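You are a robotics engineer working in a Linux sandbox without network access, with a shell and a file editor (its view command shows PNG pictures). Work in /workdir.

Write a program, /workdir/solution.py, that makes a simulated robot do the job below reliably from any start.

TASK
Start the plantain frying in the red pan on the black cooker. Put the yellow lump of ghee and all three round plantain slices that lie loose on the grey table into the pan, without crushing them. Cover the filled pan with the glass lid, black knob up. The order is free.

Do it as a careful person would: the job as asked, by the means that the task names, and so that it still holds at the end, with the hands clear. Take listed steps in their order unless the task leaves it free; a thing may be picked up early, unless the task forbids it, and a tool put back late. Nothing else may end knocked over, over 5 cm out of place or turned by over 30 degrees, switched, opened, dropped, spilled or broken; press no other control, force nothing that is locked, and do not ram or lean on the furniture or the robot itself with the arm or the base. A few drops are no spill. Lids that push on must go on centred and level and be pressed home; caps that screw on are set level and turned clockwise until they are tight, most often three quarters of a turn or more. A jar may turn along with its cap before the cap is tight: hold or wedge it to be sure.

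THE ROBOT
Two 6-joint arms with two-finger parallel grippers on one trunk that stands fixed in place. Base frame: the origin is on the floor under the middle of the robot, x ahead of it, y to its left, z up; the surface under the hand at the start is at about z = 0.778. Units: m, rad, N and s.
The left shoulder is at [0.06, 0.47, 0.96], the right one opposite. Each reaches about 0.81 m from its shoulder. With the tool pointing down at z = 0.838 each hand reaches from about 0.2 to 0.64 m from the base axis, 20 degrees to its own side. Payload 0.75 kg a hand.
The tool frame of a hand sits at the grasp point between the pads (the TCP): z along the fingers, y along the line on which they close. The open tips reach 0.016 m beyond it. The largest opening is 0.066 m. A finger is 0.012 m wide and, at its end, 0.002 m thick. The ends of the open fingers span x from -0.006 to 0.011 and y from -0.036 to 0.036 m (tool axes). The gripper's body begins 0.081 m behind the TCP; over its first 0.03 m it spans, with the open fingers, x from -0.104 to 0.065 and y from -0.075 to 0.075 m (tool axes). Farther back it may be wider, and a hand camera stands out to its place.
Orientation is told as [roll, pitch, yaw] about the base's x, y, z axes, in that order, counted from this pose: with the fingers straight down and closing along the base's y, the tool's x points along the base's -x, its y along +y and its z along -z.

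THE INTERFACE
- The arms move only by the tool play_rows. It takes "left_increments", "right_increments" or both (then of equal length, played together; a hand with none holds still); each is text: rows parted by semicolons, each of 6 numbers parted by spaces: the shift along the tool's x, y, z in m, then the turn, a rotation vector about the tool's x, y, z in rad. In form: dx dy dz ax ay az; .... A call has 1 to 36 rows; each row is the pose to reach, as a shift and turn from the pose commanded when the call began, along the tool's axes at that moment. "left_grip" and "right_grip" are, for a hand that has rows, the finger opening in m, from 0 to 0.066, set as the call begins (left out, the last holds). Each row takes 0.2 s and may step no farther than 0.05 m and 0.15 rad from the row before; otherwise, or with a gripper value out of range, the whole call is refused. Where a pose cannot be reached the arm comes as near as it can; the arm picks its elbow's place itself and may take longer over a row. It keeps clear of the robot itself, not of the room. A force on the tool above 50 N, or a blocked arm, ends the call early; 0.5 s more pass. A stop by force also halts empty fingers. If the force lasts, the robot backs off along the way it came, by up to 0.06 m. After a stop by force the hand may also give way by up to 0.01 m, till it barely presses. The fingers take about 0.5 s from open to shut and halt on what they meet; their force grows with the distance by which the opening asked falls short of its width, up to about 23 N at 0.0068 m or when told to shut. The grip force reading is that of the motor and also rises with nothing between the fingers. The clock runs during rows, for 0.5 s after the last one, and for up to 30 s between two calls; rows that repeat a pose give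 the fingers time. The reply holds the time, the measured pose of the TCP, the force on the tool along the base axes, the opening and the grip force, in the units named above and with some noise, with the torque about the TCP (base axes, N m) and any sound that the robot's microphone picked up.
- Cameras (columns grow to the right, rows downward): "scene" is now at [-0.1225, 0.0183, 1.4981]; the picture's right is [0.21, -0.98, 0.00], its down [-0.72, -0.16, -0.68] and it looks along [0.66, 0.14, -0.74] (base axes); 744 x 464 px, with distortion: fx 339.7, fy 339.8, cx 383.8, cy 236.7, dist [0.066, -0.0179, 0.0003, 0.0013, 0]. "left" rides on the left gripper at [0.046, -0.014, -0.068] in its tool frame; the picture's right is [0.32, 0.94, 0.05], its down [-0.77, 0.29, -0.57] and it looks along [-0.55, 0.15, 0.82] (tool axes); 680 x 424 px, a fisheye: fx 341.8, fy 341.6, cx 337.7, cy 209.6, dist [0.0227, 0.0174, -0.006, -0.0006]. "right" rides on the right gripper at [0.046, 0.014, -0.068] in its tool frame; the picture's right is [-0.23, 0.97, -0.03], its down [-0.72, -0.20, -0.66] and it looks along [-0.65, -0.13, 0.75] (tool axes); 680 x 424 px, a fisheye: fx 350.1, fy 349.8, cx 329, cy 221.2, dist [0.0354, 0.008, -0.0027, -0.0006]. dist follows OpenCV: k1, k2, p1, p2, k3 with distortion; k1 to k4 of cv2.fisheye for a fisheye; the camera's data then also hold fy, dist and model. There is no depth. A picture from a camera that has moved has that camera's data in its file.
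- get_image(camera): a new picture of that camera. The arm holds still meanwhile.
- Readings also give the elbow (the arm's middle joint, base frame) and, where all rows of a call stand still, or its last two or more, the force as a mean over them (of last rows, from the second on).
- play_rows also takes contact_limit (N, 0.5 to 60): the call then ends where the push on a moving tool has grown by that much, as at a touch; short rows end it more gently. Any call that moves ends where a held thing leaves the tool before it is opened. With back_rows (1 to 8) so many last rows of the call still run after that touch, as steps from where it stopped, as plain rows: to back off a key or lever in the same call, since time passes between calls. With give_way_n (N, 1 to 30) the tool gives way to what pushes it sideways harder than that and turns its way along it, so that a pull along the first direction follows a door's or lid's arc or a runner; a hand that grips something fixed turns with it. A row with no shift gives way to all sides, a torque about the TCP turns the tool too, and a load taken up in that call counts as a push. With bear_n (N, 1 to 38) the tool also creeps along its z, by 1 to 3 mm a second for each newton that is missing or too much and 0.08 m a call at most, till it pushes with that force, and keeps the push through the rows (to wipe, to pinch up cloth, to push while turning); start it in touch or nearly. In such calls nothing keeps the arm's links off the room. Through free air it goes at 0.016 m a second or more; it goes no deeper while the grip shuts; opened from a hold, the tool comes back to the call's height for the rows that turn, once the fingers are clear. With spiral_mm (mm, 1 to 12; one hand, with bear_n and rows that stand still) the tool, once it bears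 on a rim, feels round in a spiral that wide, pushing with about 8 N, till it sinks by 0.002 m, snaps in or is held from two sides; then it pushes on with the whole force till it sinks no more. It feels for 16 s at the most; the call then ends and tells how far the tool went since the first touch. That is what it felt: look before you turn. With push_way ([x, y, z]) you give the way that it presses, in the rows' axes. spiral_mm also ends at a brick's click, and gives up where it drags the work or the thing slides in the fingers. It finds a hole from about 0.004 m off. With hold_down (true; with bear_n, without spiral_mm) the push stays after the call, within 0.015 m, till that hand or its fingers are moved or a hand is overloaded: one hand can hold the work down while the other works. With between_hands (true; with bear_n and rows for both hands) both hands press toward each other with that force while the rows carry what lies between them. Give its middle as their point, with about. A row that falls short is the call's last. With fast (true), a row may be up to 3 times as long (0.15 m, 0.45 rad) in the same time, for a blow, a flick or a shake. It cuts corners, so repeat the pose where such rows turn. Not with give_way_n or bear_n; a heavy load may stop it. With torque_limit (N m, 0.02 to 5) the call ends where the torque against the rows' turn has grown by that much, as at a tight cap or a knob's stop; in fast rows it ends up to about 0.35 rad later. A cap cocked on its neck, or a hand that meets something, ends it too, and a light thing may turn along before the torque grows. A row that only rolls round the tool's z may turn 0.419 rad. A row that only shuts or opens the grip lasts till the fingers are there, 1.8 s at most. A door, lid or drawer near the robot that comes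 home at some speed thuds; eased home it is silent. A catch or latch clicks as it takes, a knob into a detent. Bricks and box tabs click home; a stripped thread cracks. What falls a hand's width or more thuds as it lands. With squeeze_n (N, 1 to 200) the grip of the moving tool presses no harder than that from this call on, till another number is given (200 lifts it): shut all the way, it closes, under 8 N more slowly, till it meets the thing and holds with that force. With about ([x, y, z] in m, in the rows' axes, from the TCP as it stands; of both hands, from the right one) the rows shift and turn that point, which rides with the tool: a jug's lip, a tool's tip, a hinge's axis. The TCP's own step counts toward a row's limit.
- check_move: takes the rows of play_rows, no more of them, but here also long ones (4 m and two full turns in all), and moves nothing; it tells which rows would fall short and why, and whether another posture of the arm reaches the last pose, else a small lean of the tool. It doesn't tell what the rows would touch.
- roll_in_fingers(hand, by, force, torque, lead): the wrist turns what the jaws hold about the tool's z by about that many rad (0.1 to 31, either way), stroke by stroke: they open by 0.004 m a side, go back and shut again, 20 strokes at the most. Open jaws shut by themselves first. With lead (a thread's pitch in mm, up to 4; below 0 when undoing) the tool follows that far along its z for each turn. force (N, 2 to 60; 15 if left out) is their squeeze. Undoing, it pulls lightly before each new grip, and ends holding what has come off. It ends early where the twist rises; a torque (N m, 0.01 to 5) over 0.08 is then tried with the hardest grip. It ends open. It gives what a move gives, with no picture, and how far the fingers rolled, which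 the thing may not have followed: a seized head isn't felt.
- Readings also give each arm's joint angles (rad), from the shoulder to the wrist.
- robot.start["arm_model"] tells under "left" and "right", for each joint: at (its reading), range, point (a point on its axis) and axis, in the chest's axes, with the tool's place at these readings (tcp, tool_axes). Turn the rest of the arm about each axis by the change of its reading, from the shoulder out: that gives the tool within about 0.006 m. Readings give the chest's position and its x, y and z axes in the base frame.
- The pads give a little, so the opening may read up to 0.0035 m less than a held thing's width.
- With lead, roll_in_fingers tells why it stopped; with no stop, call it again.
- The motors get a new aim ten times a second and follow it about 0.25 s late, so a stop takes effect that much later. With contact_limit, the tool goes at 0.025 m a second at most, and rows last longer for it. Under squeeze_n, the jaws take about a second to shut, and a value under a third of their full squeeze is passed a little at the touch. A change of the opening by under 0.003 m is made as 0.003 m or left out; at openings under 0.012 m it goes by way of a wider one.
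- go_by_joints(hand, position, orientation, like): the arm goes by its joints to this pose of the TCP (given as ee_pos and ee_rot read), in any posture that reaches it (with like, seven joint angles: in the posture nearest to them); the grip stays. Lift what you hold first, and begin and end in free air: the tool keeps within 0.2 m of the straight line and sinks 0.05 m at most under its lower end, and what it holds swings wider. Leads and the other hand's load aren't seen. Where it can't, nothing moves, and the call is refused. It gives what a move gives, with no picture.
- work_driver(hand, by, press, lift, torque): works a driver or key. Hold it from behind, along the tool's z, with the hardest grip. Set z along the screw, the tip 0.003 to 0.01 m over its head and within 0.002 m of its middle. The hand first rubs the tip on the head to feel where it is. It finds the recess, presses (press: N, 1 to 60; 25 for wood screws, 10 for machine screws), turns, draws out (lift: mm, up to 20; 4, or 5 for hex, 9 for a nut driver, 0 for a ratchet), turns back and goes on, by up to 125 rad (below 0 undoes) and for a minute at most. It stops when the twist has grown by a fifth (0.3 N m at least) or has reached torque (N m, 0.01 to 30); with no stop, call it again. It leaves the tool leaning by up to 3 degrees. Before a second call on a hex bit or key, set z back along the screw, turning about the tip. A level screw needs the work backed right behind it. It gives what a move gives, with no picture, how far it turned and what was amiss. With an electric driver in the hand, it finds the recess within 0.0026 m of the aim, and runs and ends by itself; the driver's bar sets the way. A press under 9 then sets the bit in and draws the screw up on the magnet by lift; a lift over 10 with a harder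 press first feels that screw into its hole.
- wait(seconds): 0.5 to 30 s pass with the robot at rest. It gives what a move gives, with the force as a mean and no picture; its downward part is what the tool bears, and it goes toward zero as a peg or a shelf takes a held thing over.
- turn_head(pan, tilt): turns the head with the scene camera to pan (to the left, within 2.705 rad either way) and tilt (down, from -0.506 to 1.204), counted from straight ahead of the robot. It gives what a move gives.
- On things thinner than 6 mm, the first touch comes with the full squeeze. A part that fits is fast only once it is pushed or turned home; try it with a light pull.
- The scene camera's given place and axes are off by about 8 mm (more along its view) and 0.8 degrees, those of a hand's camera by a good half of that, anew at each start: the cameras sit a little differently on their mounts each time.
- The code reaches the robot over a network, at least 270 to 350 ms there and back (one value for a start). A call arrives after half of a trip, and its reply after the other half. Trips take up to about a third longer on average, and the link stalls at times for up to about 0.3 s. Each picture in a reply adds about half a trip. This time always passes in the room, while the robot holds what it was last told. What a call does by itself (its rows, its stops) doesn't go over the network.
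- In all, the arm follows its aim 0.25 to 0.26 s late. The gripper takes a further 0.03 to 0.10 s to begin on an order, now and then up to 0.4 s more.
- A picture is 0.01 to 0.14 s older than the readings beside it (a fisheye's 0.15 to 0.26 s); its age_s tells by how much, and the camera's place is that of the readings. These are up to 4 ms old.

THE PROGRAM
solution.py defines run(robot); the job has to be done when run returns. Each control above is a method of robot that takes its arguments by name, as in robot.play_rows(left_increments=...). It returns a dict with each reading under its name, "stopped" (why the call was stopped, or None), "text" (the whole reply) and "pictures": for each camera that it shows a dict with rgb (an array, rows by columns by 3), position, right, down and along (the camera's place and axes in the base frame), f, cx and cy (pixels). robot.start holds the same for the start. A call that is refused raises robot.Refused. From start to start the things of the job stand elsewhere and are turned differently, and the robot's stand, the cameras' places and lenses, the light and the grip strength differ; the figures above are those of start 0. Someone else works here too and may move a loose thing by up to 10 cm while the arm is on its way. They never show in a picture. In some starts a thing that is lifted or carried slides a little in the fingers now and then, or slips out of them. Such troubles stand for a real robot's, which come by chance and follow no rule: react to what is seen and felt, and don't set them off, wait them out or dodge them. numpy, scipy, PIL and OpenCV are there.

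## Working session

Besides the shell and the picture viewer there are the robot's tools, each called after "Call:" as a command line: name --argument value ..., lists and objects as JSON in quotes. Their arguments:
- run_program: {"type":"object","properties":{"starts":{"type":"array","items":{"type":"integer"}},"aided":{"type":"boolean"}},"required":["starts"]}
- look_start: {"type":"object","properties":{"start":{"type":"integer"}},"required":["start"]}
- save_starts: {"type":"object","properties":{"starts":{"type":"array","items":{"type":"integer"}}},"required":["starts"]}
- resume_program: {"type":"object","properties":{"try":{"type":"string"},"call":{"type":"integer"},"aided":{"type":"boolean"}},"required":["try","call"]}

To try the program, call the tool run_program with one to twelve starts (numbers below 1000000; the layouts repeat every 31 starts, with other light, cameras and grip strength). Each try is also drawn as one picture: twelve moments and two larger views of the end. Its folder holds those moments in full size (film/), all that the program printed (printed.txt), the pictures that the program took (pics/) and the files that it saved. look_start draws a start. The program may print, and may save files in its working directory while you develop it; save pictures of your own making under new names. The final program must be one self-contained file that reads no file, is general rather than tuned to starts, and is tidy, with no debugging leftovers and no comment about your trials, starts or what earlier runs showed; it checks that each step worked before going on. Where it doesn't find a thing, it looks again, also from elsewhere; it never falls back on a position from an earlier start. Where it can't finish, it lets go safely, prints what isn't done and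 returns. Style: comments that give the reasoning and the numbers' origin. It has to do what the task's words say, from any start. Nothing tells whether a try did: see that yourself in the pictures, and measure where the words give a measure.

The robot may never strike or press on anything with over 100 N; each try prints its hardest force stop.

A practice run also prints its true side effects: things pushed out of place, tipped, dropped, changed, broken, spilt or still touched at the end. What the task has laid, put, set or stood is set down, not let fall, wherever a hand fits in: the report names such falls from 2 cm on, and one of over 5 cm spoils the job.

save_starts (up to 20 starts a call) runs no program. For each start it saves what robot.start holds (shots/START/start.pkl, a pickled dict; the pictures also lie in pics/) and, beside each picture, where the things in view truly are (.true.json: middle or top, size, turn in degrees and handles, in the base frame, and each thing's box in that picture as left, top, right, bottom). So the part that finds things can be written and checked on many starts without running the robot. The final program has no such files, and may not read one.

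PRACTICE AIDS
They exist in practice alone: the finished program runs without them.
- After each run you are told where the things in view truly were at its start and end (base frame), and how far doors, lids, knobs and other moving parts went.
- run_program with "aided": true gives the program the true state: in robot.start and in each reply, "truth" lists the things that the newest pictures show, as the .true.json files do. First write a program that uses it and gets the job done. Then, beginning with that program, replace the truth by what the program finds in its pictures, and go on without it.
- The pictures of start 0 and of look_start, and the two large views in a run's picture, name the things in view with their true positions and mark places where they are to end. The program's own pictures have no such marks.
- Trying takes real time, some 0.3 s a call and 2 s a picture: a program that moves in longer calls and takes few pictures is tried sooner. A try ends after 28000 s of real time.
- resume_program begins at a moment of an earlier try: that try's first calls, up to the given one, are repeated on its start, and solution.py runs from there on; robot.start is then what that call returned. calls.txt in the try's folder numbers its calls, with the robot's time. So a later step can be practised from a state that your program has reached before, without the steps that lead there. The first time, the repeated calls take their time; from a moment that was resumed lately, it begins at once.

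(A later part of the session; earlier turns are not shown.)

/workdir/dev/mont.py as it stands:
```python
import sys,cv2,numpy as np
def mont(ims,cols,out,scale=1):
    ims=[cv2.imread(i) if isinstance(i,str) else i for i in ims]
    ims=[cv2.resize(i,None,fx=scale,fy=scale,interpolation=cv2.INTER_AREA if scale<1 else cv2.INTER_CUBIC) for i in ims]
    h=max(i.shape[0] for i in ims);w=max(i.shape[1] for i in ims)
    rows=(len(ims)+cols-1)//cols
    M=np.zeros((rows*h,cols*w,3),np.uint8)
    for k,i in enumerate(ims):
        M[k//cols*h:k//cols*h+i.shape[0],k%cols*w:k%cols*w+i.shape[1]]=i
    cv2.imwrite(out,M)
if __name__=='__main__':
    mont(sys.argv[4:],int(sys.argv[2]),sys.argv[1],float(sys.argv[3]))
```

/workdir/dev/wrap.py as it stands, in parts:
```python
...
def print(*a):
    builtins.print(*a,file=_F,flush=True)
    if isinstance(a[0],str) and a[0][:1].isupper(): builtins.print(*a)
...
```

Call:
run_program --starts '[585560,328301,830836,157187,544745,170138,554199,14430,26940,895038,977084,623844]'

```text
start 585560: the program ran to its end; ended at 320 s after 204 calls; force stops 0; side effects: none; picture: runs/031_start585560/film.png
truly, at the start (base frame, m): ghee lump middle [0.637, -0.2, 0.797]; red kadai pan middle [0.383, -0.04, 0.894], turned 4.0 degrees; plantain slice middle [0.638, -0.279, 0.794]; plantain slice middle [0.616, -0.351, 0.795]; plantain slice middle [0.694, -0.237, 0.794]; glass pan lid middle [0.497, 0.324, 0.819], turned 77.0 degrees; lock key middle [0.313, -0.199, 0.848], slid to -0.0 (shut 0.0, open 0.001); timer key middle [0.338, -0.198, 0.848], slid to -0.0 (shut 0.0, open 0.001); down key middle [0.361, -0.198, 0.848], slid to -0.0 (shut 0.0, open 0.001); induction cooker middle [0.412, -0.042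, 0.819], turned 1.0 degrees
truly, at the end (base frame, m): red kadai pan middle [0.383, -0.042, 0.894], turned 4.0 degrees; glass pan lid middle [0.383, -0.043, 0.941], turned 83.0 degrees; induction cooker cord middle [0.337, 0.42, 0.816]; socket switch middle [0.384, 0.773, 0.979], turned to 8.0 degrees (shut -8.0, open 8.0); induction cooker plug middle [0.458, 0.772, 0.979], turned 1.0 degrees; lock key middle [0.313, -0.199, 0.848], slid to -0.0 (shut 0.0, open 0.001); timer key middle [0.338, -0.198, 0.848], slid to -0.0 (shut 0.0, open 0.001); down key middle [0.361, -0.198, 0.848], slid to -0.0 (shut 0.0, open 0.001)
truly, parts that move: lock key slides from 0 (shut) to 1 (open) mm: -0 at the start, -0 to -0 on the way, -0 at the end; timer key slides from 0 (shut) to 1 (open) mm: -0 at the start, -0 to -0 on the way, -0 at the end; down key slides from 0 (shut) to 1 (open) mm: -0 at the start, -0 to -0 on the way, -0 at the end; socket switch turns from -8 (shut) to 8 (open) degrees: 8 at the start, 8 to 8 on the way, 8 at the end; up key slides from 0 (shut) to 1 (open) mm: -0 at the start, -0 to -0 on the way, -0 at the end; menu key slides from 0 (shut) to 1 (open) mm: -0 at the start, -0 to -0 on the way, -0 at the end; power key slides from 0 (shut) to 1 (open) mm: -0 at the start, -0 to -0 on the way, -0 at the end
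Looking again: the right arm halted: stopped in row 2 (right hand): the held thing left the tool; the commanded pose is now the measured one.

start 328301: the program ran to its end; ended at 317 s after 196 calls; force stops 0; side effects: none; picture: runs/031_start328301/film.png
truly, at the start (base frame, m): ghee lump middle [0.654, -0.188, 0.786]; red kadai pan middle [0.422, -0.013, 0.883], turned 65.0 degrees; plantain slice middle [0.647, -0.268, 0.782]; plantain slice middle [0.619, -0.337, 0.784]; plantain slice middle [0.707, -0.231, 0.782]; glass pan lid middle [0.567, 0.404, 0.808], turned -28.0 degrees; lock key middle [0.331, -0.157, 0.836], slid to -0.0 (shut 0.0, open 0.001); timer key middle [0.356, -0.159, 0.836], slid to -0.0 (shut 0.0, open 0.001); down key middle [0.379, -0.161, 0.836], slid to -0.0 (shut 0.0, open 0.001); up key middle [0.493, -0.171, 0.836], slid to -0.0 (shut 0.0, open 0.001); induction cooker middle [0.445, -0.01, 0.807], turned -5.0 degrees
truly, at the end (base frame, m): red kadai pan middle [0.422, -0.013, 0.883], turned 65.0 degrees; glass pan lid middle [0.421, -0.014, 0.929], turned -108.0 degrees; induction cooker cord middle [0.415, 0.458, 0.804]
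truly, parts that move: lock key slides from 0 (shut) to 1 (open) mm: -0 at the start, -0 to -0 on the way, -0 at the end; timer key slides from 0 (shut) to 1 (open) mm: -0 at the start, -0 to -0 on the way, -0 at the end; down key slides from 0 (shut) to 1 (open) mm: -0 at the start, -0 to -0 on the way, -0 at the end; up key slides from 0 (shut) to 1 (open) mm: -0 at the start, -0 to -0 on the way, -0 at the end; menu key slides from 0 (shut) to 1 (open) mm: -0 at the start, -0 to -0 on the way, -0 at the end; power key slides from 0 (shut) to 1 (open) mm: -0 at the start, -0 to -0 on the way, -0 at the end; socket switch turns from -8 (shut) to 8 (open) degrees: 8 at the start, 8 to 8 on the way, 8 at the end; kitchen scale tare button slides from 0 (shut) to 2 (open) mm: -0 at the start, -0 to -0 on the way, -0 at the end

start 830836: the program ran to its end; ended at 312 s after 201 calls; force stops 0; side effects: none; picture: runs/031_start830836/film.png
truly, at the start (base frame, m): ghee lump middle [0.638, -0.208, 0.78]; red kadai pan middle [0.403, -0.011, 0.877], turned -14.0 degrees; plantain slice middle [0.638, -0.288, 0.776]; plantain slice middle [0.616, -0.359, 0.778]; plantain slice middle [0.695, -0.246, 0.776]; glass pan lid middle [0.485, 0.448, 0.802], turned -159.0 degrees; lock key middle [0.314, -0.204, 0.83], slid to -0.0 (shut 0.0, open 0.001); timer key middle [0.339, -0.204, 0.83], slid to -0.0 (shut 0.0, open 0.001); down key middle [0.362, -0.204, 0.83], slid to -0.0 (shut 0.0, open 0.001); induction cooker middle [0.415, -0.048, 0.801], turned 0.0 degrees; up key middle [0.476, -0.204, 0.83], slid to -0.0 (shut 0.0, open 0.001); menu key middle [0.5, -0.204, 0.83], slid to -0.0 (shut 0.0, open 0.001)
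truly, at the end (base frame, m): red kadai pan middle [0.403, -0.012, 0.877], turned -14.0 degrees; glass pan lid middle [0.405, -0.012, 0.923], turned 108.0 degrees; socket switch middle [0.394, 0.767, 0.961], turned to 8.0 degrees (shut -8.0, open 8.0); induction cooker plug middle [0.468, 0.765, 0.961], turned 0.0 degrees; induction cooker cord middle [0.48, 0.41, 0.797]; lock key middle [0.314, -0.204, 0.83], slid to -0.0 (shut 0.0, open 0.001)
truly, parts that move: lock key slides from 0 (shut) to 1 (open) mm: -0 at the start, -0 to -0 on the way, -0 at the end; timer key slides from 0 (shut) to 1 (open) mm: -0 at the start, -0 to -0 on the way, -0 at the end; down key slides from 0 (shut) to 1 (open) mm: -0 at the start, -0 to -0 on the way, -0 at the end; up key slides from 0 (shut) to 1 (open) mm: -0 at the start, -0 to -0 on the way, -0 at the end; menu key slides from 0 (shut) to 1 (open) mm: -0 at the start, -0 to -0 on the way, -0 at the end; socket switch turns from -8 (shut) to 8 (open) degrees: 8 at the start, 8 to 8 on the way, 8 at the end; power key slides from 0 (shut) to 1 (open) mm: -0 at the start, -0 to -0 on the way, -0 at the end; kitchen scale tare button slides from 0 (shut) to 2 (open) mm: -0 at the start, -0 to -0 on the way, -0 at the end
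Looking again: the right arm halted: stopped in row 1 (right hand): the held thing left the tool; the commanded pose is now the measured one.

start 157187: the program ran to its end; ended at 315 s after 197 calls; force stops 0; side effects: none; picture: runs/031_start157187/film.png
truly, at the start (base frame, m): ghee lump middle [0.637, -0.136, 0.779]; red kadai pan middle [0.408, 0.064, 0.876], turned -90.0 degrees; plantain slice middle [0.642, -0.215, 0.775]; plantain slice middle [0.625, -0.288, 0.777]; plantain slice middle [0.696, -0.17, 0.776]; glass pan lid middle [0.37, 0.456, 0.801], turned -16.0 degrees; lock key middle [0.313, -0.153, 0.829], slid to -0.0 (shut 0.0, open 0.001); timer key middle [0.338, -0.151, 0.829], slid to -0.0 (shut 0.0, open 0.001); down key middle [0.361, -0.15, 0.829], slid to -0.0 (shut 0.0, open 0.001); induction cooker middle [0.404, 0.009, 0.8], turned 4.0 degrees; up key middle [0.475, -0.142, 0.829], slid to -0.0 (shut 0.0, open 0.001); menu key middle [0.499, -0.141, 0.829], slid to -0.0 (shut 0.0, open 0.001); induction cooker cord middle [0.411, 0.473, 0.792]
truly, at the end (base frame, m): red kadai pan middle [0.408, 0.064, 0.876], turned -89.0 degrees; glass pan lid middle [0.409, 0.062, 0.922], turned -63.0 degrees; induction cooker cord middle [0.408, 0.476, 0.792]
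truly, parts that move: lock key slides from 0 (shut) to 1 (open) mm: -0 at the start, -0 to -0 on the way, -0 at the end; timer key slides from 0 (shut) to 1 (open) mm: -0 at the start, -0 to -0 on the way, -0 at the end; down key slides from 0 (shut) to 1 (open) mm: -0 at the start, -0 to -0 on the way, -0 at the end; up key slides from 0 (shut) to 1 (open) mm: -0 at the start, -0 to -0 on the way, -0 at the end; menu key slides from 0 (shut) to 1 (open) mm: -0 at the start, -0 to -0 on the way, -0 at the end; power key slides from 0 (shut) to 1 (open) mm: -0 at the start, -0 to -0 on the way, -0 at the end; socket switch turns from -8 (shut) to 8 (open) degrees: 8 at the start, 8 to 8 on the way, 8 at the end

start 544745: the program ran to its end; ended at 340 s after 217 calls; force stops 0; side effects: none; picture: runs/031_start544745/film.png
truly, at the start (base frame, m): ghee lump middle [0.669, -0.21, 0.79]; red kadai pan middle [0.431, -0.004, 0.887], turned 158.0 degrees; plantain slice middle [0.675, -0.289, 0.786]; plantain slice middle [0.656, -0.361, 0.788]; plantain slice middle [0.729, -0.244, 0.787]; glass pan lid middle [0.449, 0.433, 0.812], turned -178.0 degrees; lock key middle [0.346, -0.226, 0.841], slid to -0.0 (shut 0.0, open 0.001); timer key middle [0.371, -0.224, 0.841], slid to -0.0 (shut 0.0, open 0.001); down key middle [0.394, -0.223, 0.841], slid to -0.0 (shut 0.0, open 0.001); induction cooker middle [0.437, -0.064, 0.811], turned 4.0 degrees; up key middle [0.508, -0.216, 0.841], slid to -0.0 (shut 0.0, open 0.001); menu key middle [0.532, -0.214, 0.841], slid to -0.0 (shut 0.0, open 0.001)
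truly, at the end (base frame, m): red kadai pan middle [0.431, -0.004, 0.887], turned 158.0 degrees; glass pan lid middle [0.432, -0.003, 0.934], turned 82.0 degrees; socket switch middle [0.366, 0.749, 0.971], turned to 8.0 degrees (shut -8.0, open 8.0); induction cooker plug middle [0.44, 0.751, 0.971], turned 4.0 degrees; induction cooker cord middle [0.458, 0.404, 0.803]; lock key middle [0.346, -0.226, 0.841], slid to -0.0 (shut 0.0, open 0.001); timer key middle [0.371, -0.224, 0.841], slid to -0.0 (shut 0.0, open 0.001); down key middle [0.394, -0.223, 0.841], slid to -0.0 (shut 0.0, open 0.001)
truly, parts that move: lock key slides from 0 (shut) to 1 (open) mm: -0 at the start, -0 to -0 on the way, -0 at the end; timer key slides from 0 (shut) to 1 (open) mm: -0 at the start, -0 to -0 on the way, -0 at the end; down key slides from 0 (shut) to 1 (open) mm: -0 at the start, -0 to -0 on the way, -0 at the end; up key slides from 0 (shut) to 1 (open) mm: -0 at the start, -0 to -0 on the way, -0 at the end; menu key slides from 0 (shut) to 1 (open) mm: -0 at the start, -0 to -0 on the way, -0 at the end; socket switch turns from -8 (shut) to 8 (open) degrees: 8 at the start, 8 to 8 on the way, 8 at the end; power key slides from 0 (shut) to 1 (open) mm: -0 at the start, -0 to -0 on the way, -0 at the end; kitchen scale tare button slides from 0 (shut) to 2 (open) mm: -0 at the start, -0 to -0 on the way, -0 at the end
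Looking again: the right arm halted: stopped in row 4 (right hand): the held thing left the tool; the commanded pose is now the measured one.
Looking again: the lid is no longer where it was.

start 170138: the program ran to its end; ended at 348 s after 210 calls; force stops 0; side effects: none; picture: runs/031_start170138/film.png
truly, at the start (base frame, m): ghee lump middle [0.603, -0.141, 0.785]; red kadai pan middle [0.359, 0.03, 0.882], turned 3.0 degrees; plantain slice middle [0.606, -0.221, 0.781]; plantain slice middle [0.586, -0.293, 0.783]; plantain slice middle [0.661, -0.178, 0.781]; glass pan lid middle [0.372, 0.455, 0.807], turned 138.0 degrees; lock key middle [0.279, -0.147, 0.835], slid to -0.0 (shut 0.0, open 0.001); timer key middle [0.304, -0.146, 0.835], slid to -0.0 (shut 0.0, open 0.001); down key middle [0.327, -0.146, 0.835], slid to -0.0 (shut 0.0, open 0.001); up key middle [0.441, -0.142, 0.835], slid to -0.0 (shut 0.0, open 0.001); induction cooker middle [0.375, 0.012, 0.806], turned 2.0 degrees; menu key middle [0.465, -0.141, 0.835], slid to -0.0 (shut 0.0, open 0.001); power key middle [0.491, -0.141, 0.835], slid to -0.0 (shut 0.0, open 0.001); induction cooker cord middle [0.403, 0.477, 0.797]
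truly, at the end (base frame, m): red kadai pan middle [0.36, 0.032, 0.882], turned 2.0 degrees; glass pan lid middle [0.36, 0.031, 0.928], turned 83.0 degrees; induction cooker cord middle [0.403, 0.478, 0.797]
truly, parts that move: lock key slides from 0 (shut) to 1 (open) mm: -0 at the start, -0 to -0 on the way, -0 at the end; timer key slides from 0 (shut) to 1 (open) mm: -0 at the start, -0 to -0 on the way, -0 at the end; down key slides from 0 (shut) to 1 (open) mm: -0 at the start, -0 to -0 on the way, -0 at the end; up key slides from 0 (shut) to 1 (open) mm: -0 at the start, -0 to -0 on the way, -0 at the end; menu key slides from 0 (shut) to 1 (open) mm: -0 at the start, -0 to -0 on the way, -0 at the end; power key slides from 0 (shut) to 1 (open) mm: -0 at the start, -0 to -0 on the way, -0 at the end; socket switch turns from -8 (shut) to 8 (open) degrees: 8 at the start, 8 to 8 on the way, 8 at the end; kitchen scale tare button slides from 0 (shut) to 2 (open) mm: -0 at the start, -0 to -0 on the way, -0 at the end
Looking again: the right arm halted: stopped in row 1 (right hand): the held thing left the tool; the commanded pose is now the measured one.
Looking again: the fingers missed a piece of food.

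start 554199: the program ran to its end; ended at 372 s after 209 calls; force stops 0; side effects: none; picture: runs/031_start554199/film.png
truly, at the start (base frame, m): ghee lump middle [0.649, -0.175, 0.785]; red kadai pan middle [0.407, -0.015, 0.882], turned 97.0 degrees; plantain slice middle [0.653, -0.255, 0.782]; plantain slice middle [0.634, -0.327, 0.783]; plantain slice middle [0.708, -0.21, 0.782]; glass pan lid middle [0.474, 0.448, 0.807], turned -6.0 degrees; lock key middle [0.325, -0.186, 0.836], slid to -0.0 (shut 0.0, open 0.001); timer key middle [0.35, -0.185, 0.836], slid to -0.0 (shut 0.0, open 0.001); down key middle [0.373, -0.184, 0.836], slid to -0.0 (shut 0.0, open 0.001); induction cooker middle [0.419, -0.026, 0.806], turned 3.0 degrees; up key middle [0.487, -0.179, 0.836], slid to -0.0 (shut 0.0, open 0.001)
truly, at the end (base frame, m): red kadai pan middle [0.407, -0.015, 0.882], turned 97.0 degrees; glass pan lid middle [0.409, -0.015, 0.929], turned -104.0 degrees; socket switch middle [0.359, 0.787, 0.966], turned to 8.0 degrees (shut -8.0, open 8.0); induction cooker cord middle [0.468, 0.428, 0.805]; induction cooker plug middle [0.433, 0.789, 0.966], turned 3.0 degrees; lock key middle [0.325, -0.186, 0.836], slid to -0.0 (shut 0.0, open 0.001); timer key middle [0.35, -0.185, 0.836], slid to -0.0 (shut 0.0, open 0.001)
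truly, parts that move: lock key slides from 0 (shut) to 1 (open) mm: -0 at the start, -0 to -0 on the way, -0 at the end; timer key slides from 0 (shut) to 1 (open) mm: -0 at the start, -0 to -0 on the way, -0 at the end; down key slides from 0 (shut) to 1 (open) mm: -0 at the start, -0 to -0 on the way, -0 at the end; up key slides from 0 (shut) to 1 (open) mm: -0 at the start, -0 to -0 on the way, -0 at the end; socket switch turns from -8 (shut) to 8 (open) degrees: 8 at the start, 8 to 8 on the way, 8 at the end; menu key slides from 0 (shut) to 1 (open) mm: -0 at the start, -0 to -0 on the way, -0 at the end; power key slides from 0 (shut) to 1 (open) mm: -0 at the start, -0 to -0 on the way, -0 at the end; kitchen scale tare button slides from 0 (shut) to 2 (open) mm: -0 at the start, -0 to -0 on the way, -0 at the end
Looking again: the right arm halted: stopped in row 4 (right hand): the held thing left the tool; the commanded pose is now the measured one.
Looking again: the fingers missed a piece of food.

start 14430: the program ran to its end; ended at 301 s after 202 calls; force stops 0; side effects: none; picture: runs/031_start14430/film.png
truly, at the start (base frame, m): ghee lump middle [0.603, -0.226, 0.782]; red kadai pan middle [0.381, -0.052, 0.879], turned -118.0 degrees; plantain slice middle [0.602, -0.306, 0.778]; plantain slice middle [0.578, -0.377, 0.78]; plantain slice middle [0.659, -0.266, 0.779]; glass pan lid middle [0.462, 0.326, 0.804], turned -17.0 degrees; timer key middle [0.305, -0.216, 0.832], slid to -0.0 (shut 0.0, open 0.001); lock key middle [0.28, -0.215, 0.832], slid to -0.0 (shut 0.0, open 0.001); down key middle [0.328, -0.216, 0.832], slid to -0.0 (shut 0.0, open 0.001); up key middle [0.442, -0.219, 0.832], slid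 to -0.0 (shut 0.0, open 0.001); menu key middle [0.466, -0.219, 0.832], slid to -0.0 (shut 0.0, open 0.001); induction cooker middle [0.384, -0.062, 0.803], turned -1.0 degrees; power key middle [0.492, -0.22, 0.832], slid to -0.0 (shut 0.0, open 0.001)
truly, at the end (base frame, m): red kadai pan middle [0.381, -0.052, 0.879], turned -118.0 degrees; glass pan lid middle [0.382, -0.053, 0.925], turned -3.0 degrees; socket switch middle [0.382, 0.754, 0.963], turned to 8.0 degrees (shut -8.0, open 8.0); induction cooker cord middle [0.333, 0.403, 0.8]; induction cooker plug middle [0.456, 0.75, 0.963], turned -1.0 degrees; down key middle [0.328, -0.216, 0.832], slid to -0.0 (shut 0.0, open 0.001); timer key middle [0.305, -0.216, 0.832], slid to -0.0 (shut 0.0, open 0.001); lock key middle [0.28, -0.215, 0.832], slid to -0.0 (shut 0.0, open 0.001)
truly, parts that move: timer key slides from 0 (shut) to 1 (open) mm: -0 at the start, -0 to -0 on the way, -0 at the end; lock key slides from 0 (shut) to 1 (open) mm: -0 at the start, -0 to -0 on the way, -0 at the end; down key slides from 0 (shut) to 1 (open) mm: -0 at the start, -0 to -0 on the way, -0 at the end; up key slides from 0 (shut) to 1 (open) mm: -0 at the start, -0 to -0 on the way, -0 at the end; menu key slides from 0 (shut) to 1 (open) mm: -0 at the start, -0 to -0 on the way, -0 at the end; power key slides from 0 (shut) to 1 (open) mm: -0 at the start, -0 to -0 on the way, -0 at the end; socket switch turns from -8 (shut) to 8 (open) degrees: 8 at the start, 8 to 8 on the way, 8 at the end
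Looking again: the right arm halted: stopped in row 1 (right hand): the held thing left the tool; the commanded pose is now the measured one.
Looking again: the right arm halted: stopped in row 1 (right hand): the held thing left the tool; the commanded pose is now the measured one.

start 26940: the program ran to its end; ended at 316 s after 205 calls; force stops 0; side effects: none; picture: runs/031_start26940/film.png
truly, at the start (base frame, m): ghee lump middle [0.637, -0.2, 0.797]; red kadai pan middle [0.383, -0.04, 0.894], turned 4.0 degrees; plantain slice middle [0.638, -0.279, 0.794]; plantain slice middle [0.616, -0.351, 0.795]; plantain slice middle [0.694, -0.237, 0.794]; glass pan lid middle [0.497, 0.324, 0.819], turned 77.0 degrees; lock key middle [0.313, -0.199, 0.848], slid to -0.0 (shut 0.0, open 0.001); timer key middle [0.338, -0.198, 0.848], slid to -0.0 (shut 0.0, open 0.001); down key middle [0.361, -0.198, 0.848], slid to -0.0 (shut 0.0, open 0.001); up key middle [0.475, -0.197, 0.848], slid to -0.0 (shut 0.0, open 0.001); menu key middle [0.499, -0.197, 0.848], slid to -0.0 (shut 0.0, open 0.001); induction cooker middle [0.412, -0.042, 0.819], turned 1.0 degrees; power key middle [0.525, -0.197, 0.848], slid to -0.0 (shut 0.0, open 0.001)
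truly, at the end (base frame, m): red kadai pan middle [0.383, -0.04, 0.894], turned 4.0 degrees; glass pan lid middle [0.382, -0.04, 0.941], turned 82.0 degrees; induction cooker cord middle [0.337, 0.42, 0.816]; socket switch middle [0.384, 0.773, 0.979], turned to 8.0 degrees (shut -8.0, open 8.0); induction cooker plug middle [0.458, 0.772, 0.979], turned 1.0 degrees; lock key middle [0.313, -0.199, 0.848], slid to -0.0 (shut 0.0, open 0.001); timer key middle [0.338, -0.198, 0.848], slid to -0.0 (shut 0.0, open 0.001); down key middle [0.361, -0.198, 0.848], slid to -0.0 (shut 0.0, open 0.001)
truly, parts that move: lock key slides from 0 (shut) to 1 (open) mm: -0 at the start, -0 to -0 on the way, -0 at the end; timer key slides from 0 (shut) to 1 (open) mm: -0 at the start, -0 to -0 on the way, -0 at the end; down key slides from 0 (shut) to 1 (open) mm: -0 at the start, -0 to -0 on the way, -0 at the end; up key slides from 0 (shut) to 1 (open) mm: -0 at the start, -0 to -0 on the way, -0 at the end; menu key slides from 0 (shut) to 1 (open) mm: -0 at the start, -0 to -0 on the way, -0 at the end; power key slides from 0 (shut) to 1 (open) mm: -0 at the start, -0 to -0 on the way, -0 at the end; socket switch turns from -8 (shut) to 8 (open) degrees: 8 at the start, 8 to 8 on the way, 8 at the end
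Looking again: the right arm halted: stopped in row 5 (right hand): the held thing left the tool; the commanded pose is now the measured one.

start 895038: the program ran to its end; ended at 320 s after 195 calls; force stops 0; side effects: none; picture: runs/031_start895038/film.png
truly, at the start (base frame, m): ghee lump middle [0.684, -0.192, 0.786]; red kadai pan middle [0.468, -0.017, 0.883], turned 30.0 degrees; plantain slice middle [0.68, -0.272, 0.782]; plantain slice middle [0.654, -0.341, 0.784]; plantain slice middle [0.739, -0.234, 0.782]; glass pan lid middle [0.57, 0.426, 0.808], turned 30.0 degrees; lock key middle [0.361, -0.169, 0.836], slid to -0.0 (shut 0.0, open 0.001); timer key middle [0.386, -0.171, 0.836], slid to -0.0 (shut 0.0, open 0.001); down key middle [0.409, -0.172, 0.836], slid to -0.0 (shut 0.0, open 0.001); up key middle [0.523, -0.179, 0.836], slid to -0.0 (shut 0.0, open 0.001); menu key middle [0.547, -0.18, 0.836], slid to -0.0 (shut 0.0, open 0.001); induction cooker middle [0.471, -0.02, 0.807], turned -3.0 degrees
truly, at the end (base frame, m): red kadai pan middle [0.468, -0.017, 0.883], turned 30.0 degrees; glass pan lid middle [0.47, -0.018, 0.929], turned -70.0 degrees
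truly, parts that move: lock key slides from 0 (shut) to 1 (open) mm: -0 at the start, -0 to -0 on the way, -0 at the end; timer key slides from 0 (shut) to 1 (open) mm: -0 at the start, -0 to -0 on the way, -0 at the end; down key slides from 0 (shut) to 1 (open) mm: -0 at the start, -0 to -0 on the way, -0 at the end; up key slides from 0 (shut) to 1 (open) mm: -0 at the start, -0 to -0 on the way, -0 at the end; menu key slides from 0 (shut) to 1 (open) mm: -0 at the start, -0 to -0 on the way, -0 at the end; power key slides from 0 (shut) to 1 (open) mm: -0 at the start, -0 to -0 on the way, -0 at the end; socket switch turns from -8 (shut) to 8 (open) degrees: 8 at the start, 8 to 8 on the way, 8 at the end; kitchen scale tare button slides from 0 (shut) to 2 (open) mm: -0 at the start, -0 to -0 on the way, -0 at the end

start 977084: the program ran to its end; ended at 386 s after 253 calls; force stops 0; side effects: none; picture: runs/031_start977084/film.png
truly, at the start (base frame, m): ghee lump middle [0.647, -0.17, 0.789]; red kadai pan middle [0.396, 0.004, 0.886], turned 1.0 degrees; plantain slice middle [0.651, -0.25, 0.786]; plantain slice middle [0.631, -0.322, 0.787]; plantain slice middle [0.706, -0.206, 0.786]; glass pan lid middle [0.401, 0.372, 0.811], turned -39.0 degrees; lock key middle [0.323, -0.179, 0.84], slid to -0.0 (shut 0.0, open 0.001); timer key middle [0.348, -0.178, 0.84], slid to -0.0 (shut 0.0, open 0.001); down key middle [0.371, -0.177, 0.84], slid to -0.0 (shut 0.0, open 0.001); induction cooker middle [0.418, -0.02, 0.811], turned 2.0 degrees; up key middle [0.485, -0.173, 0.84], slid to -0.0 (shut 0.0, open 0.001); induction cooker cord middle [0.29, 0.449, 0.808]
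truly, at the end (base frame, m): red kadai pan middle [0.396, 0.004, 0.886], turned 1.0 degrees; glass pan lid middle [0.395, 0.002, 0.933], turned -37.0 degrees; induction cooker cord middle [0.29, 0.449, 0.808]; induction cooker plug middle [0.438, 0.795, 0.971], turned 2.0 degrees; lock key middle [0.323, -0.179, 0.84], slid to -0.0 (shut 0.0, open 0.001); timer key middle [0.348, -0.178, 0.84], slid to -0.0 (shut 0.0, open 0.001)
truly, parts that move: lock key slides from 0 (shut) to 1 (open) mm: -0 at the start, -0 to -0 on the way, -0 at the end; timer key slides from 0 (shut) to 1 (open) mm: -0 at the start, -0 to -0 on the way, -0 at the end; down key slides from 0 (shut) to 1 (open) mm: -0 at the start, -0 to -0 on the way, -0 at the end; up key slides from 0 (shut) to 1 (open) mm: -0 at the start, -0 to -0 on the way, -0 at the end; socket switch turns from -8 (shut) to 8 (open) degrees: 8 at the start, 8 to 8 on the way, 8 at the end; power key slides from 0 (shut) to 1 (open) mm: -0 at the start, -0 to -0 on the way, -0 at the end; menu key slides from 0 (shut) to 1 (open) mm: -0 at the start, -0 to -0 on the way, -0 at the end; kitchen scale tare button slides from 0 (shut) to 2 (open) mm: -0 at the start, -0 to -0 on the way, -0 at the end
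Looking again: the fingers missed a piece of food.

start 623844: the program ran to its end; ended at 670 s after 409 calls; force stops 0; side effects: none; picture: runs/031_start623844/film.png
truly, at the start (base frame, m): ghee lump middle [0.621, -0.208, 0.786]; red kadai pan middle [0.397, 0.009, 0.883], turned -179.0 degrees; plantain slice middle [0.618, -0.288, 0.783]; plantain slice middle [0.593, -0.358, 0.784]; plantain slice middle [0.676, -0.249, 0.783]; glass pan lid middle [0.409, 0.425, 0.808], turned -154.0 degrees; lock key middle [0.298, -0.19, 0.837], slid to -0.0 (shut 0.0, open 0.001); timer key middle [0.323, -0.192, 0.837], slid to -0.0 (shut 0.0, open 0.001); down key middle [0.346, -0.193, 0.837], slid to -0.0 (shut 0.0, open 0.001); induction cooker middle [0.405, -0.039, 0.808], turned -2.0 degrees; up key middle [0.46, -0.198, 0.837], slid to -0.0 (shut 0.0, open 0.001); menu key middle [0.484, -0.199, 0.837], slid to -0.0 (shut 0.0, open 0.001); power key middle [0.51, -0.2, 0.837], slid to -0.0 (shut 0.0, open 0.001); induction cooker cord middle [0.434, 0.419, 0.804]
truly, at the end (base frame, m): ghee lump middle [0.577, -0.221, 0.787]; red kadai pan middle [0.397, 0.009, 0.883], turned -179.0 degrees; plantain slice middle [0.432, -0.015, 0.847]; plantain slice middle [0.371, -0.035, 0.848]; plantain slice middle [0.371, 0.042, 0.847]; glass pan lid middle [0.409, 0.425, 0.808], turned -154.0 degrees; socket switch middle [0.42, 0.776, 0.968], turned to 8.0 degrees (shut -8.0, open 8.0); induction cooker cord middle [0.434, 0.419, 0.804]; induction cooker plug middle [0.494, 0.771, 0.968], turned -2.0 degrees; timer key middle [0.323, -0.192, 0.837], slid to -0.0 (shut 0.0, open 0.001); down key middle [0.346, -0.193, 0.837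], slid to -0.0 (shut 0.0, open 0.001); lock key middle [0.298, -0.19, 0.837], slid to -0.0 (shut 0.0, open 0.001)
truly, parts that move: lock key slides from 0 (shut) to 1 (open) mm: -0 at the start, -0 to -0 on the way, -0 at the end; timer key slides from 0 (shut) to 1 (open) mm: -0 at the start, -0 to -0 on the way, -0 at the end; down key slides from 0 (shut) to 1 (open) mm: -0 at the start, -0 to -0 on the way, -0 at the end; up key slides from 0 (shut) to 1 (open) mm: -0 at the start, -0 to -0 on the way, -0 at the end; menu key slides from 0 (shut) to 1 (open) mm: -0 at the start, -0 to -0 on the way, -0 at the end; power key slides from 0 (shut) to 1 (open) mm: -0 at the start, -0 to -0 on the way, -0 at the end; socket switch turns from -8 (shut) to 8 (open) degrees: 8 at the start, 8 to 8 on the way, 8 at the end
Looking again: the fingers missed a piece of food.
Looking again: the right arm halted: stopped in row 5 (right hand): the held thing left the tool; the commanded pose is now the measured one.
Looking again: the fingers missed a piece of food.
Looking again: a piece of food is no longer where it was.
Looking again: a piece of food is no longer where it was.
Looking again: a piece of food is no longer where it was.
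Looking again: a piece of food is no longer where it was.
Looking again: a piece of food is no longer where it was.
Looking again: a piece of food is no longer where it was.
Looking again: a piece of food is no longer where it was.
Not done: 1 of the 4 pieces were not seen in the pan.
Not done: the pan is not covered.
```

```bash
cd /workdir; ls runs/031_start623844 runs/031_start623844/pics | head -20; head -c 1500 runs/031_start623844/calls.txt; cat dev/pics.py; python - <<'E'
import glob,cv2,numpy as np,sys
sys.path.insert(0,'dev')
from mont import mont
ims=[]
for d in sorted(glob.glob('runs/031_start*')):
    f=sorted(glob.glob(d+'/pics/*right.png'))[-1];im=cv2.imread(f)[:290,170:540].copy();cv2.putText(im,d[14:],(3,280),0,.6,(255,0,0),2);ims.append(im)
mont(ims,4,'dev/m1.png',1)
E
```

```text
runs/031_start623844:
calls.txt
film
film.png
pics
printed.txt
solution.py

runs/031_start623844/pics:
000_left.json
000_left.png
000_right.json
000_right.png
000_scene.json
000_scene.png
003_left.json
003_left.png
007_right.json
007_right.png
009_scene.json
1 2.9 s play_rows
2 3.9 s go_by_joints
3 4.2 s get_image
4 7.7 s play_rows
5 8.8 s go_by_joints
6 9.1 s get_image
7 10.8 s turn_head
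8 11.1 s get_image
9 12.6 s play_rows
10 16.5 s play_rows
11 16.8 s get_image
12 21.1 s play_rows
13 22.1 s go_by_joints
14 22.5 s get_image
15 26.3 s play_rows
16 27.3 s play_rows
17 27.7 s get_image
18 29.0 s play_rows
19 31.9 s play_rows
20 32.9 s play_rows
21 33.2 s get_image
22 34.6 s play_rows
23 37.8 s play_rows
24 39.0 s play_rows
25 39.3 s get_image
26 40.7 s play_rows
27 43.6 s play_rows
28 44.6 s play_rows
29 44.9 s get_image
30 48.2 s play_rows
31 50.2 s play_rows
32 50.6 s get_image
33 52.3 s play_rows
34 53.5 s play_rows
35 54.5 s play_rows
36 55.6 s play_rows
37 56.6 s play_rows
38 57.6 s play_rows
39 58.9 s play_rows
40 59.3 s get_image
41 62.5 s play_rows
42 64.5 s play_rows
43 64.9 s get_image
44 67.3 s play_rows
45 69.1 s play_rows
46 74.6 s play_rows
47 74.9 s get_image
48 75.6 s get_image
49 77.8 s play_rows
50 79.1 s play_rows
51 80.1 s play_rows
52 81.1 s play_rows
53 82.3 s play_rows
54 84.6 s play_rows
55 86.0 s play_rows
56 87.3 s play_rows
57 88.7 s play_rows
58 89.1 s get_image
59 92.8 s play_rows
60 94.8 s play_rows
61 95.2 s get_image
62 96.9 s play_rows
63 98.1 s play_rows
64 99.2 s play_rows
65 100.2 s play_rows
66 101.3 s play_rows
67 102.6 s play_rows
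68 102.9 s get_image
69 106.3 s play_rows
70 108.4 s play_rows
71 108.7 s get_image
72 111.1 s play_rows
73 113.0 s play_rows
74 117.8 s play_rows
75 118.1 s get_iimport sys,pickle,re
sys.path.insert(0,'/workdir/dev')
from mont import mont
# usage: pics.py cols scale crop(0/1) run:pic,pic,a-b ...
cols,scale,crop=int(sys.argv[1]),float(sys.argv[2]),int(sys.argv[3]);ims=[]
import cv2
for a in sys.argv[4:]:
    d,l=a.split(':');P=[r['pictures'] for n,k,r in pickle.load(open('/workdir/runs/'+d.replace('_','_start')+'/log.pkl','rb')) if n=='get_image']
    for t in l.split(','):
        t=list(map(int,t.split('-')))
        for i in range(t[0],t[-1]+1):
            c,p=list(P[i-1].items())[0];im=p['rgb'][...,::-1].copy()
            if crop: im=(im[110:370,220:560] if c=='scene' else im[0:260,170:510]).copy()
            cv2.putText(im,'%s:%d'%(d,i),(3,14),0,.5,(0,255,0),1);ims.append(im)
mont(ims,cols,'/workdir/dev/m1.png',scale)
```

View /workdir/dev/m1.png

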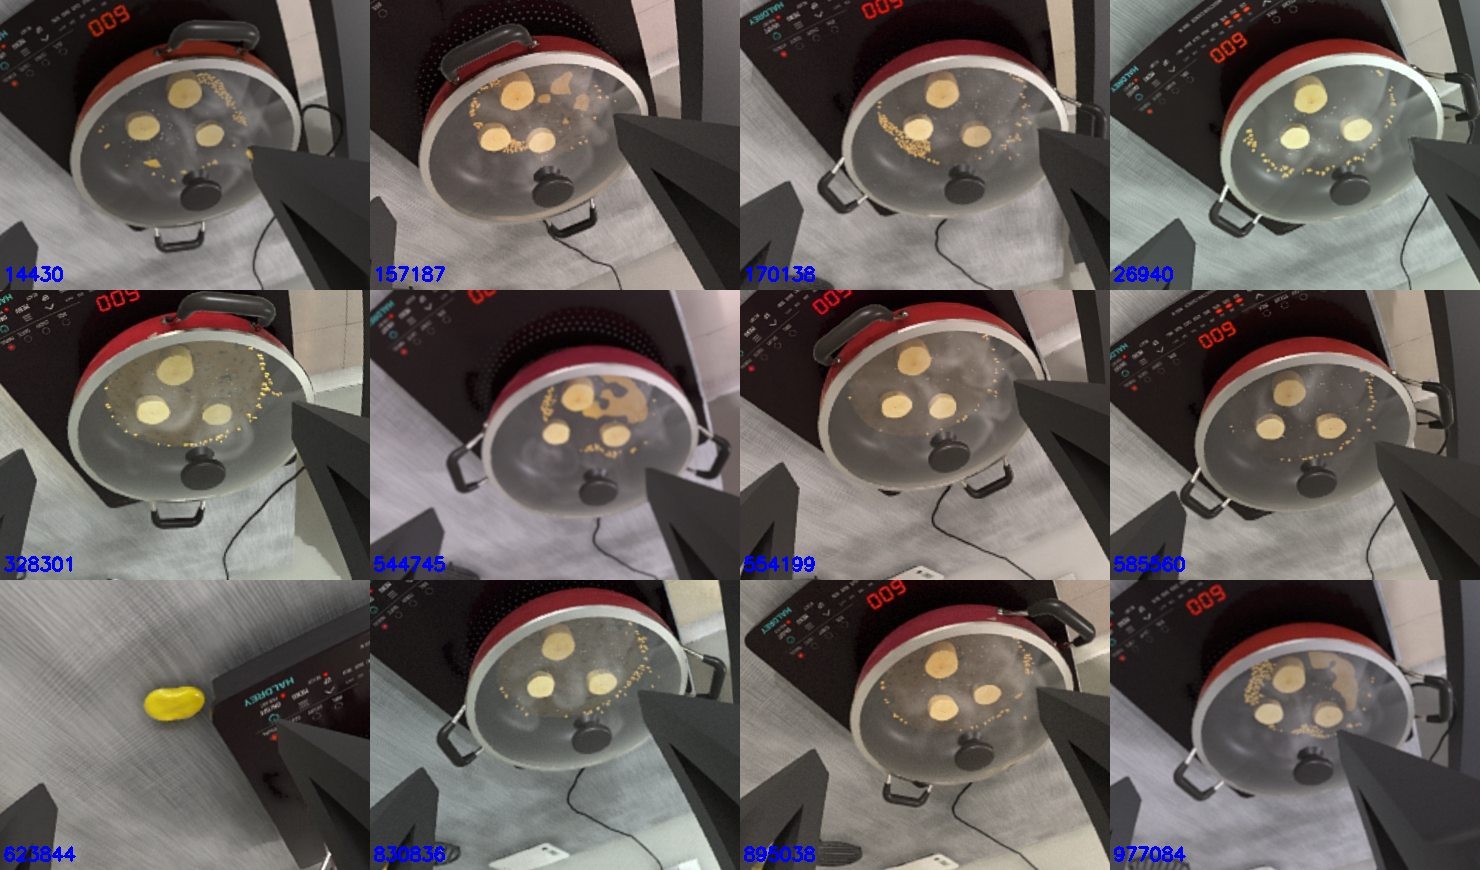

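```bash
cd /workdir && cat > dev/up.py <<'E'
# usage: up.py cols scale crop run:firstcall-lastcall[:camera] ...   (pictures of an unaided run)
import glob,cv2,sys
sys.path.insert(0,'/workdir/dev')
from mont import mont
cols,scale,crop=int(sys.argv[1]),float(sys.argv[2]),int(sys.argv[3]);ims=[]
for a in sys.argv[4:]:
    d,l,*c=a.split(':');lo,hi=map(int,l.split('-'))
    for f in sorted(glob.glob('/workdir/runs/'+d.replace('_','_start')+'/pics/*%s.png'%(c[0] if c else 'right'))):
        n=int(f.split('/')[-1][:3])
        if lo<=n<=hi:
            im=cv2.imread(f)
            if crop: im=im[0:260,170:510].copy()
            cv2.putText(im,'%s:%d'%(d[4:],n),(3,20),0,.7,(255,0,0),2);ims.append(im)
mont(ims,cols,'/workdir/dev/m1.png',scale)
E
python dev/up.py 6 0.75 1 031_623844:130-300
```

```text
(no output)
```

View /workdir/dev/m1.png

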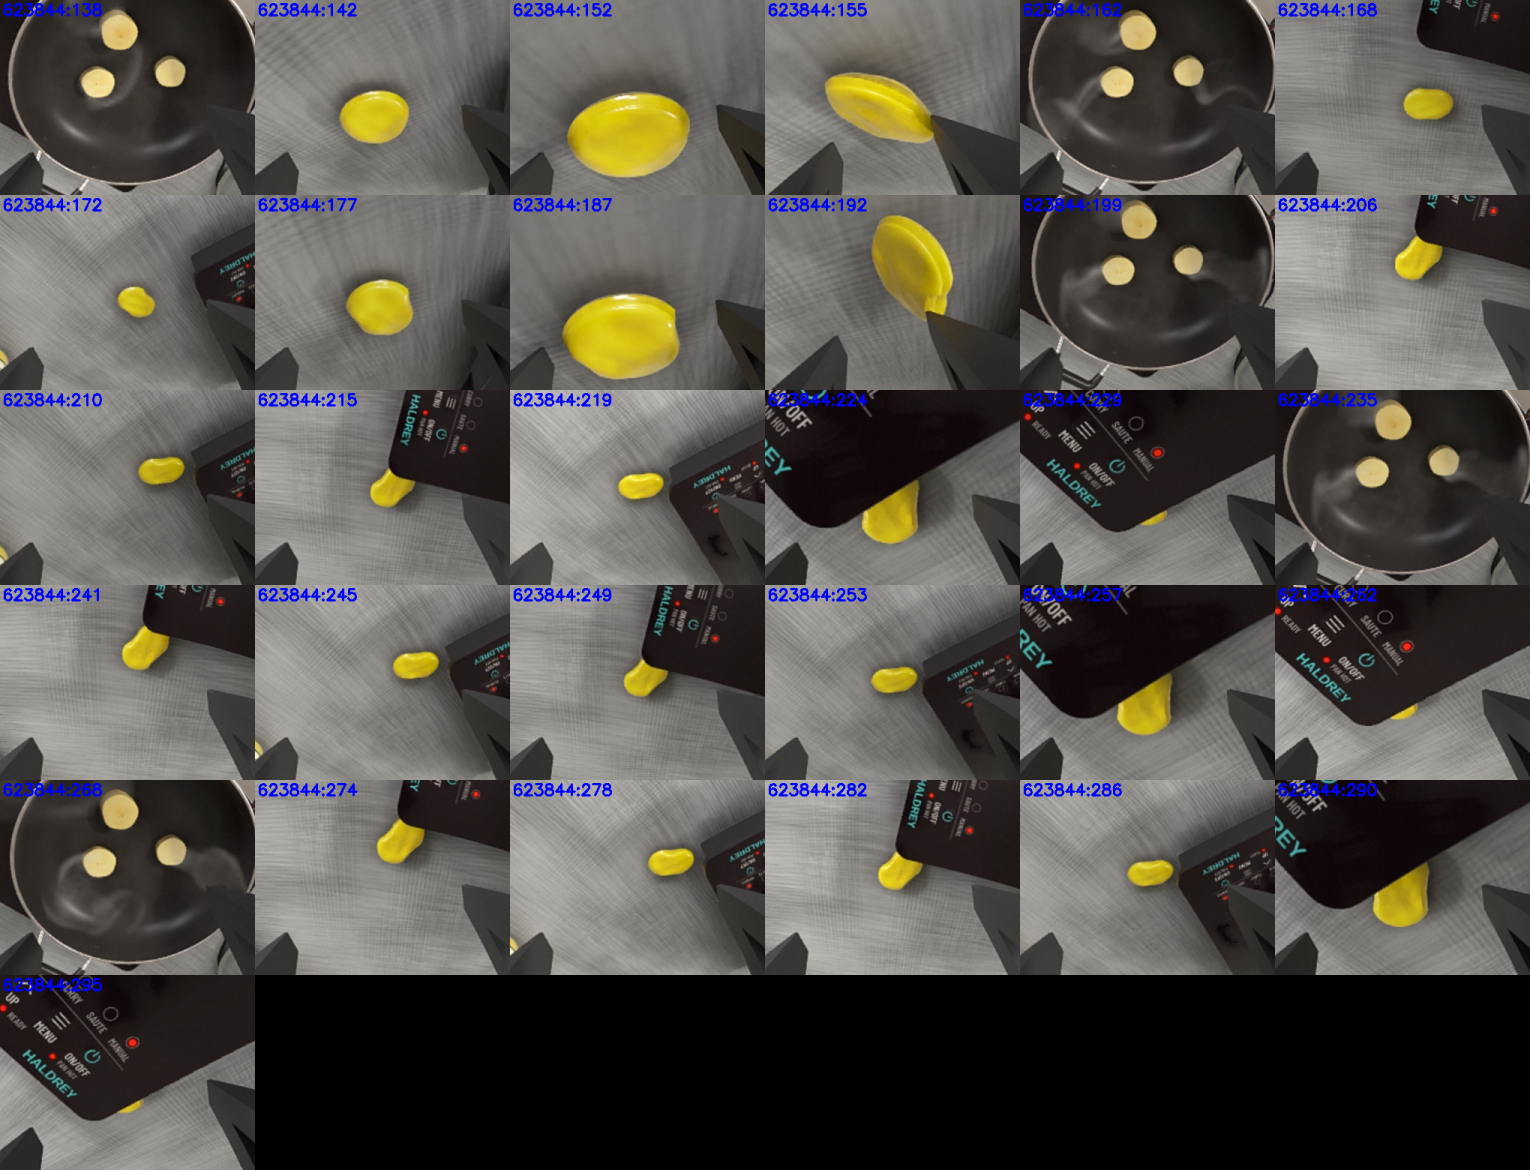

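```bash
cd /workdir; python - <<'E'
# close pictures of the ghee in all unaided runs
import glob,cv2,numpy as np,sys
sys.path.insert(0,'dev')
from mont import mont
ims=[]
for d in sorted(glob.glob('runs/031_start*')):
    if '623844' in d: continue
    for f in sorted(glob.glob(d+'/pics/*right.png')):
        im=cv2.imread(f)[0:260,170:510].copy();b,g,r=cv2.split(im.astype(float))
        m=((r+g)/2-b>.62*(r+g)/2)&(g>.7*r)&(g>90)&(g<1.1*r)
        if m.sum()>6000:
            cv2.putText(im,d[14:]+':'+f[-13:-10],(3,22),0,.8,(255,0,0),2);ims.append(im)
print(len(ims));mont(ims,7,'dev/m1.png',.62)
E
```

```text
30
```

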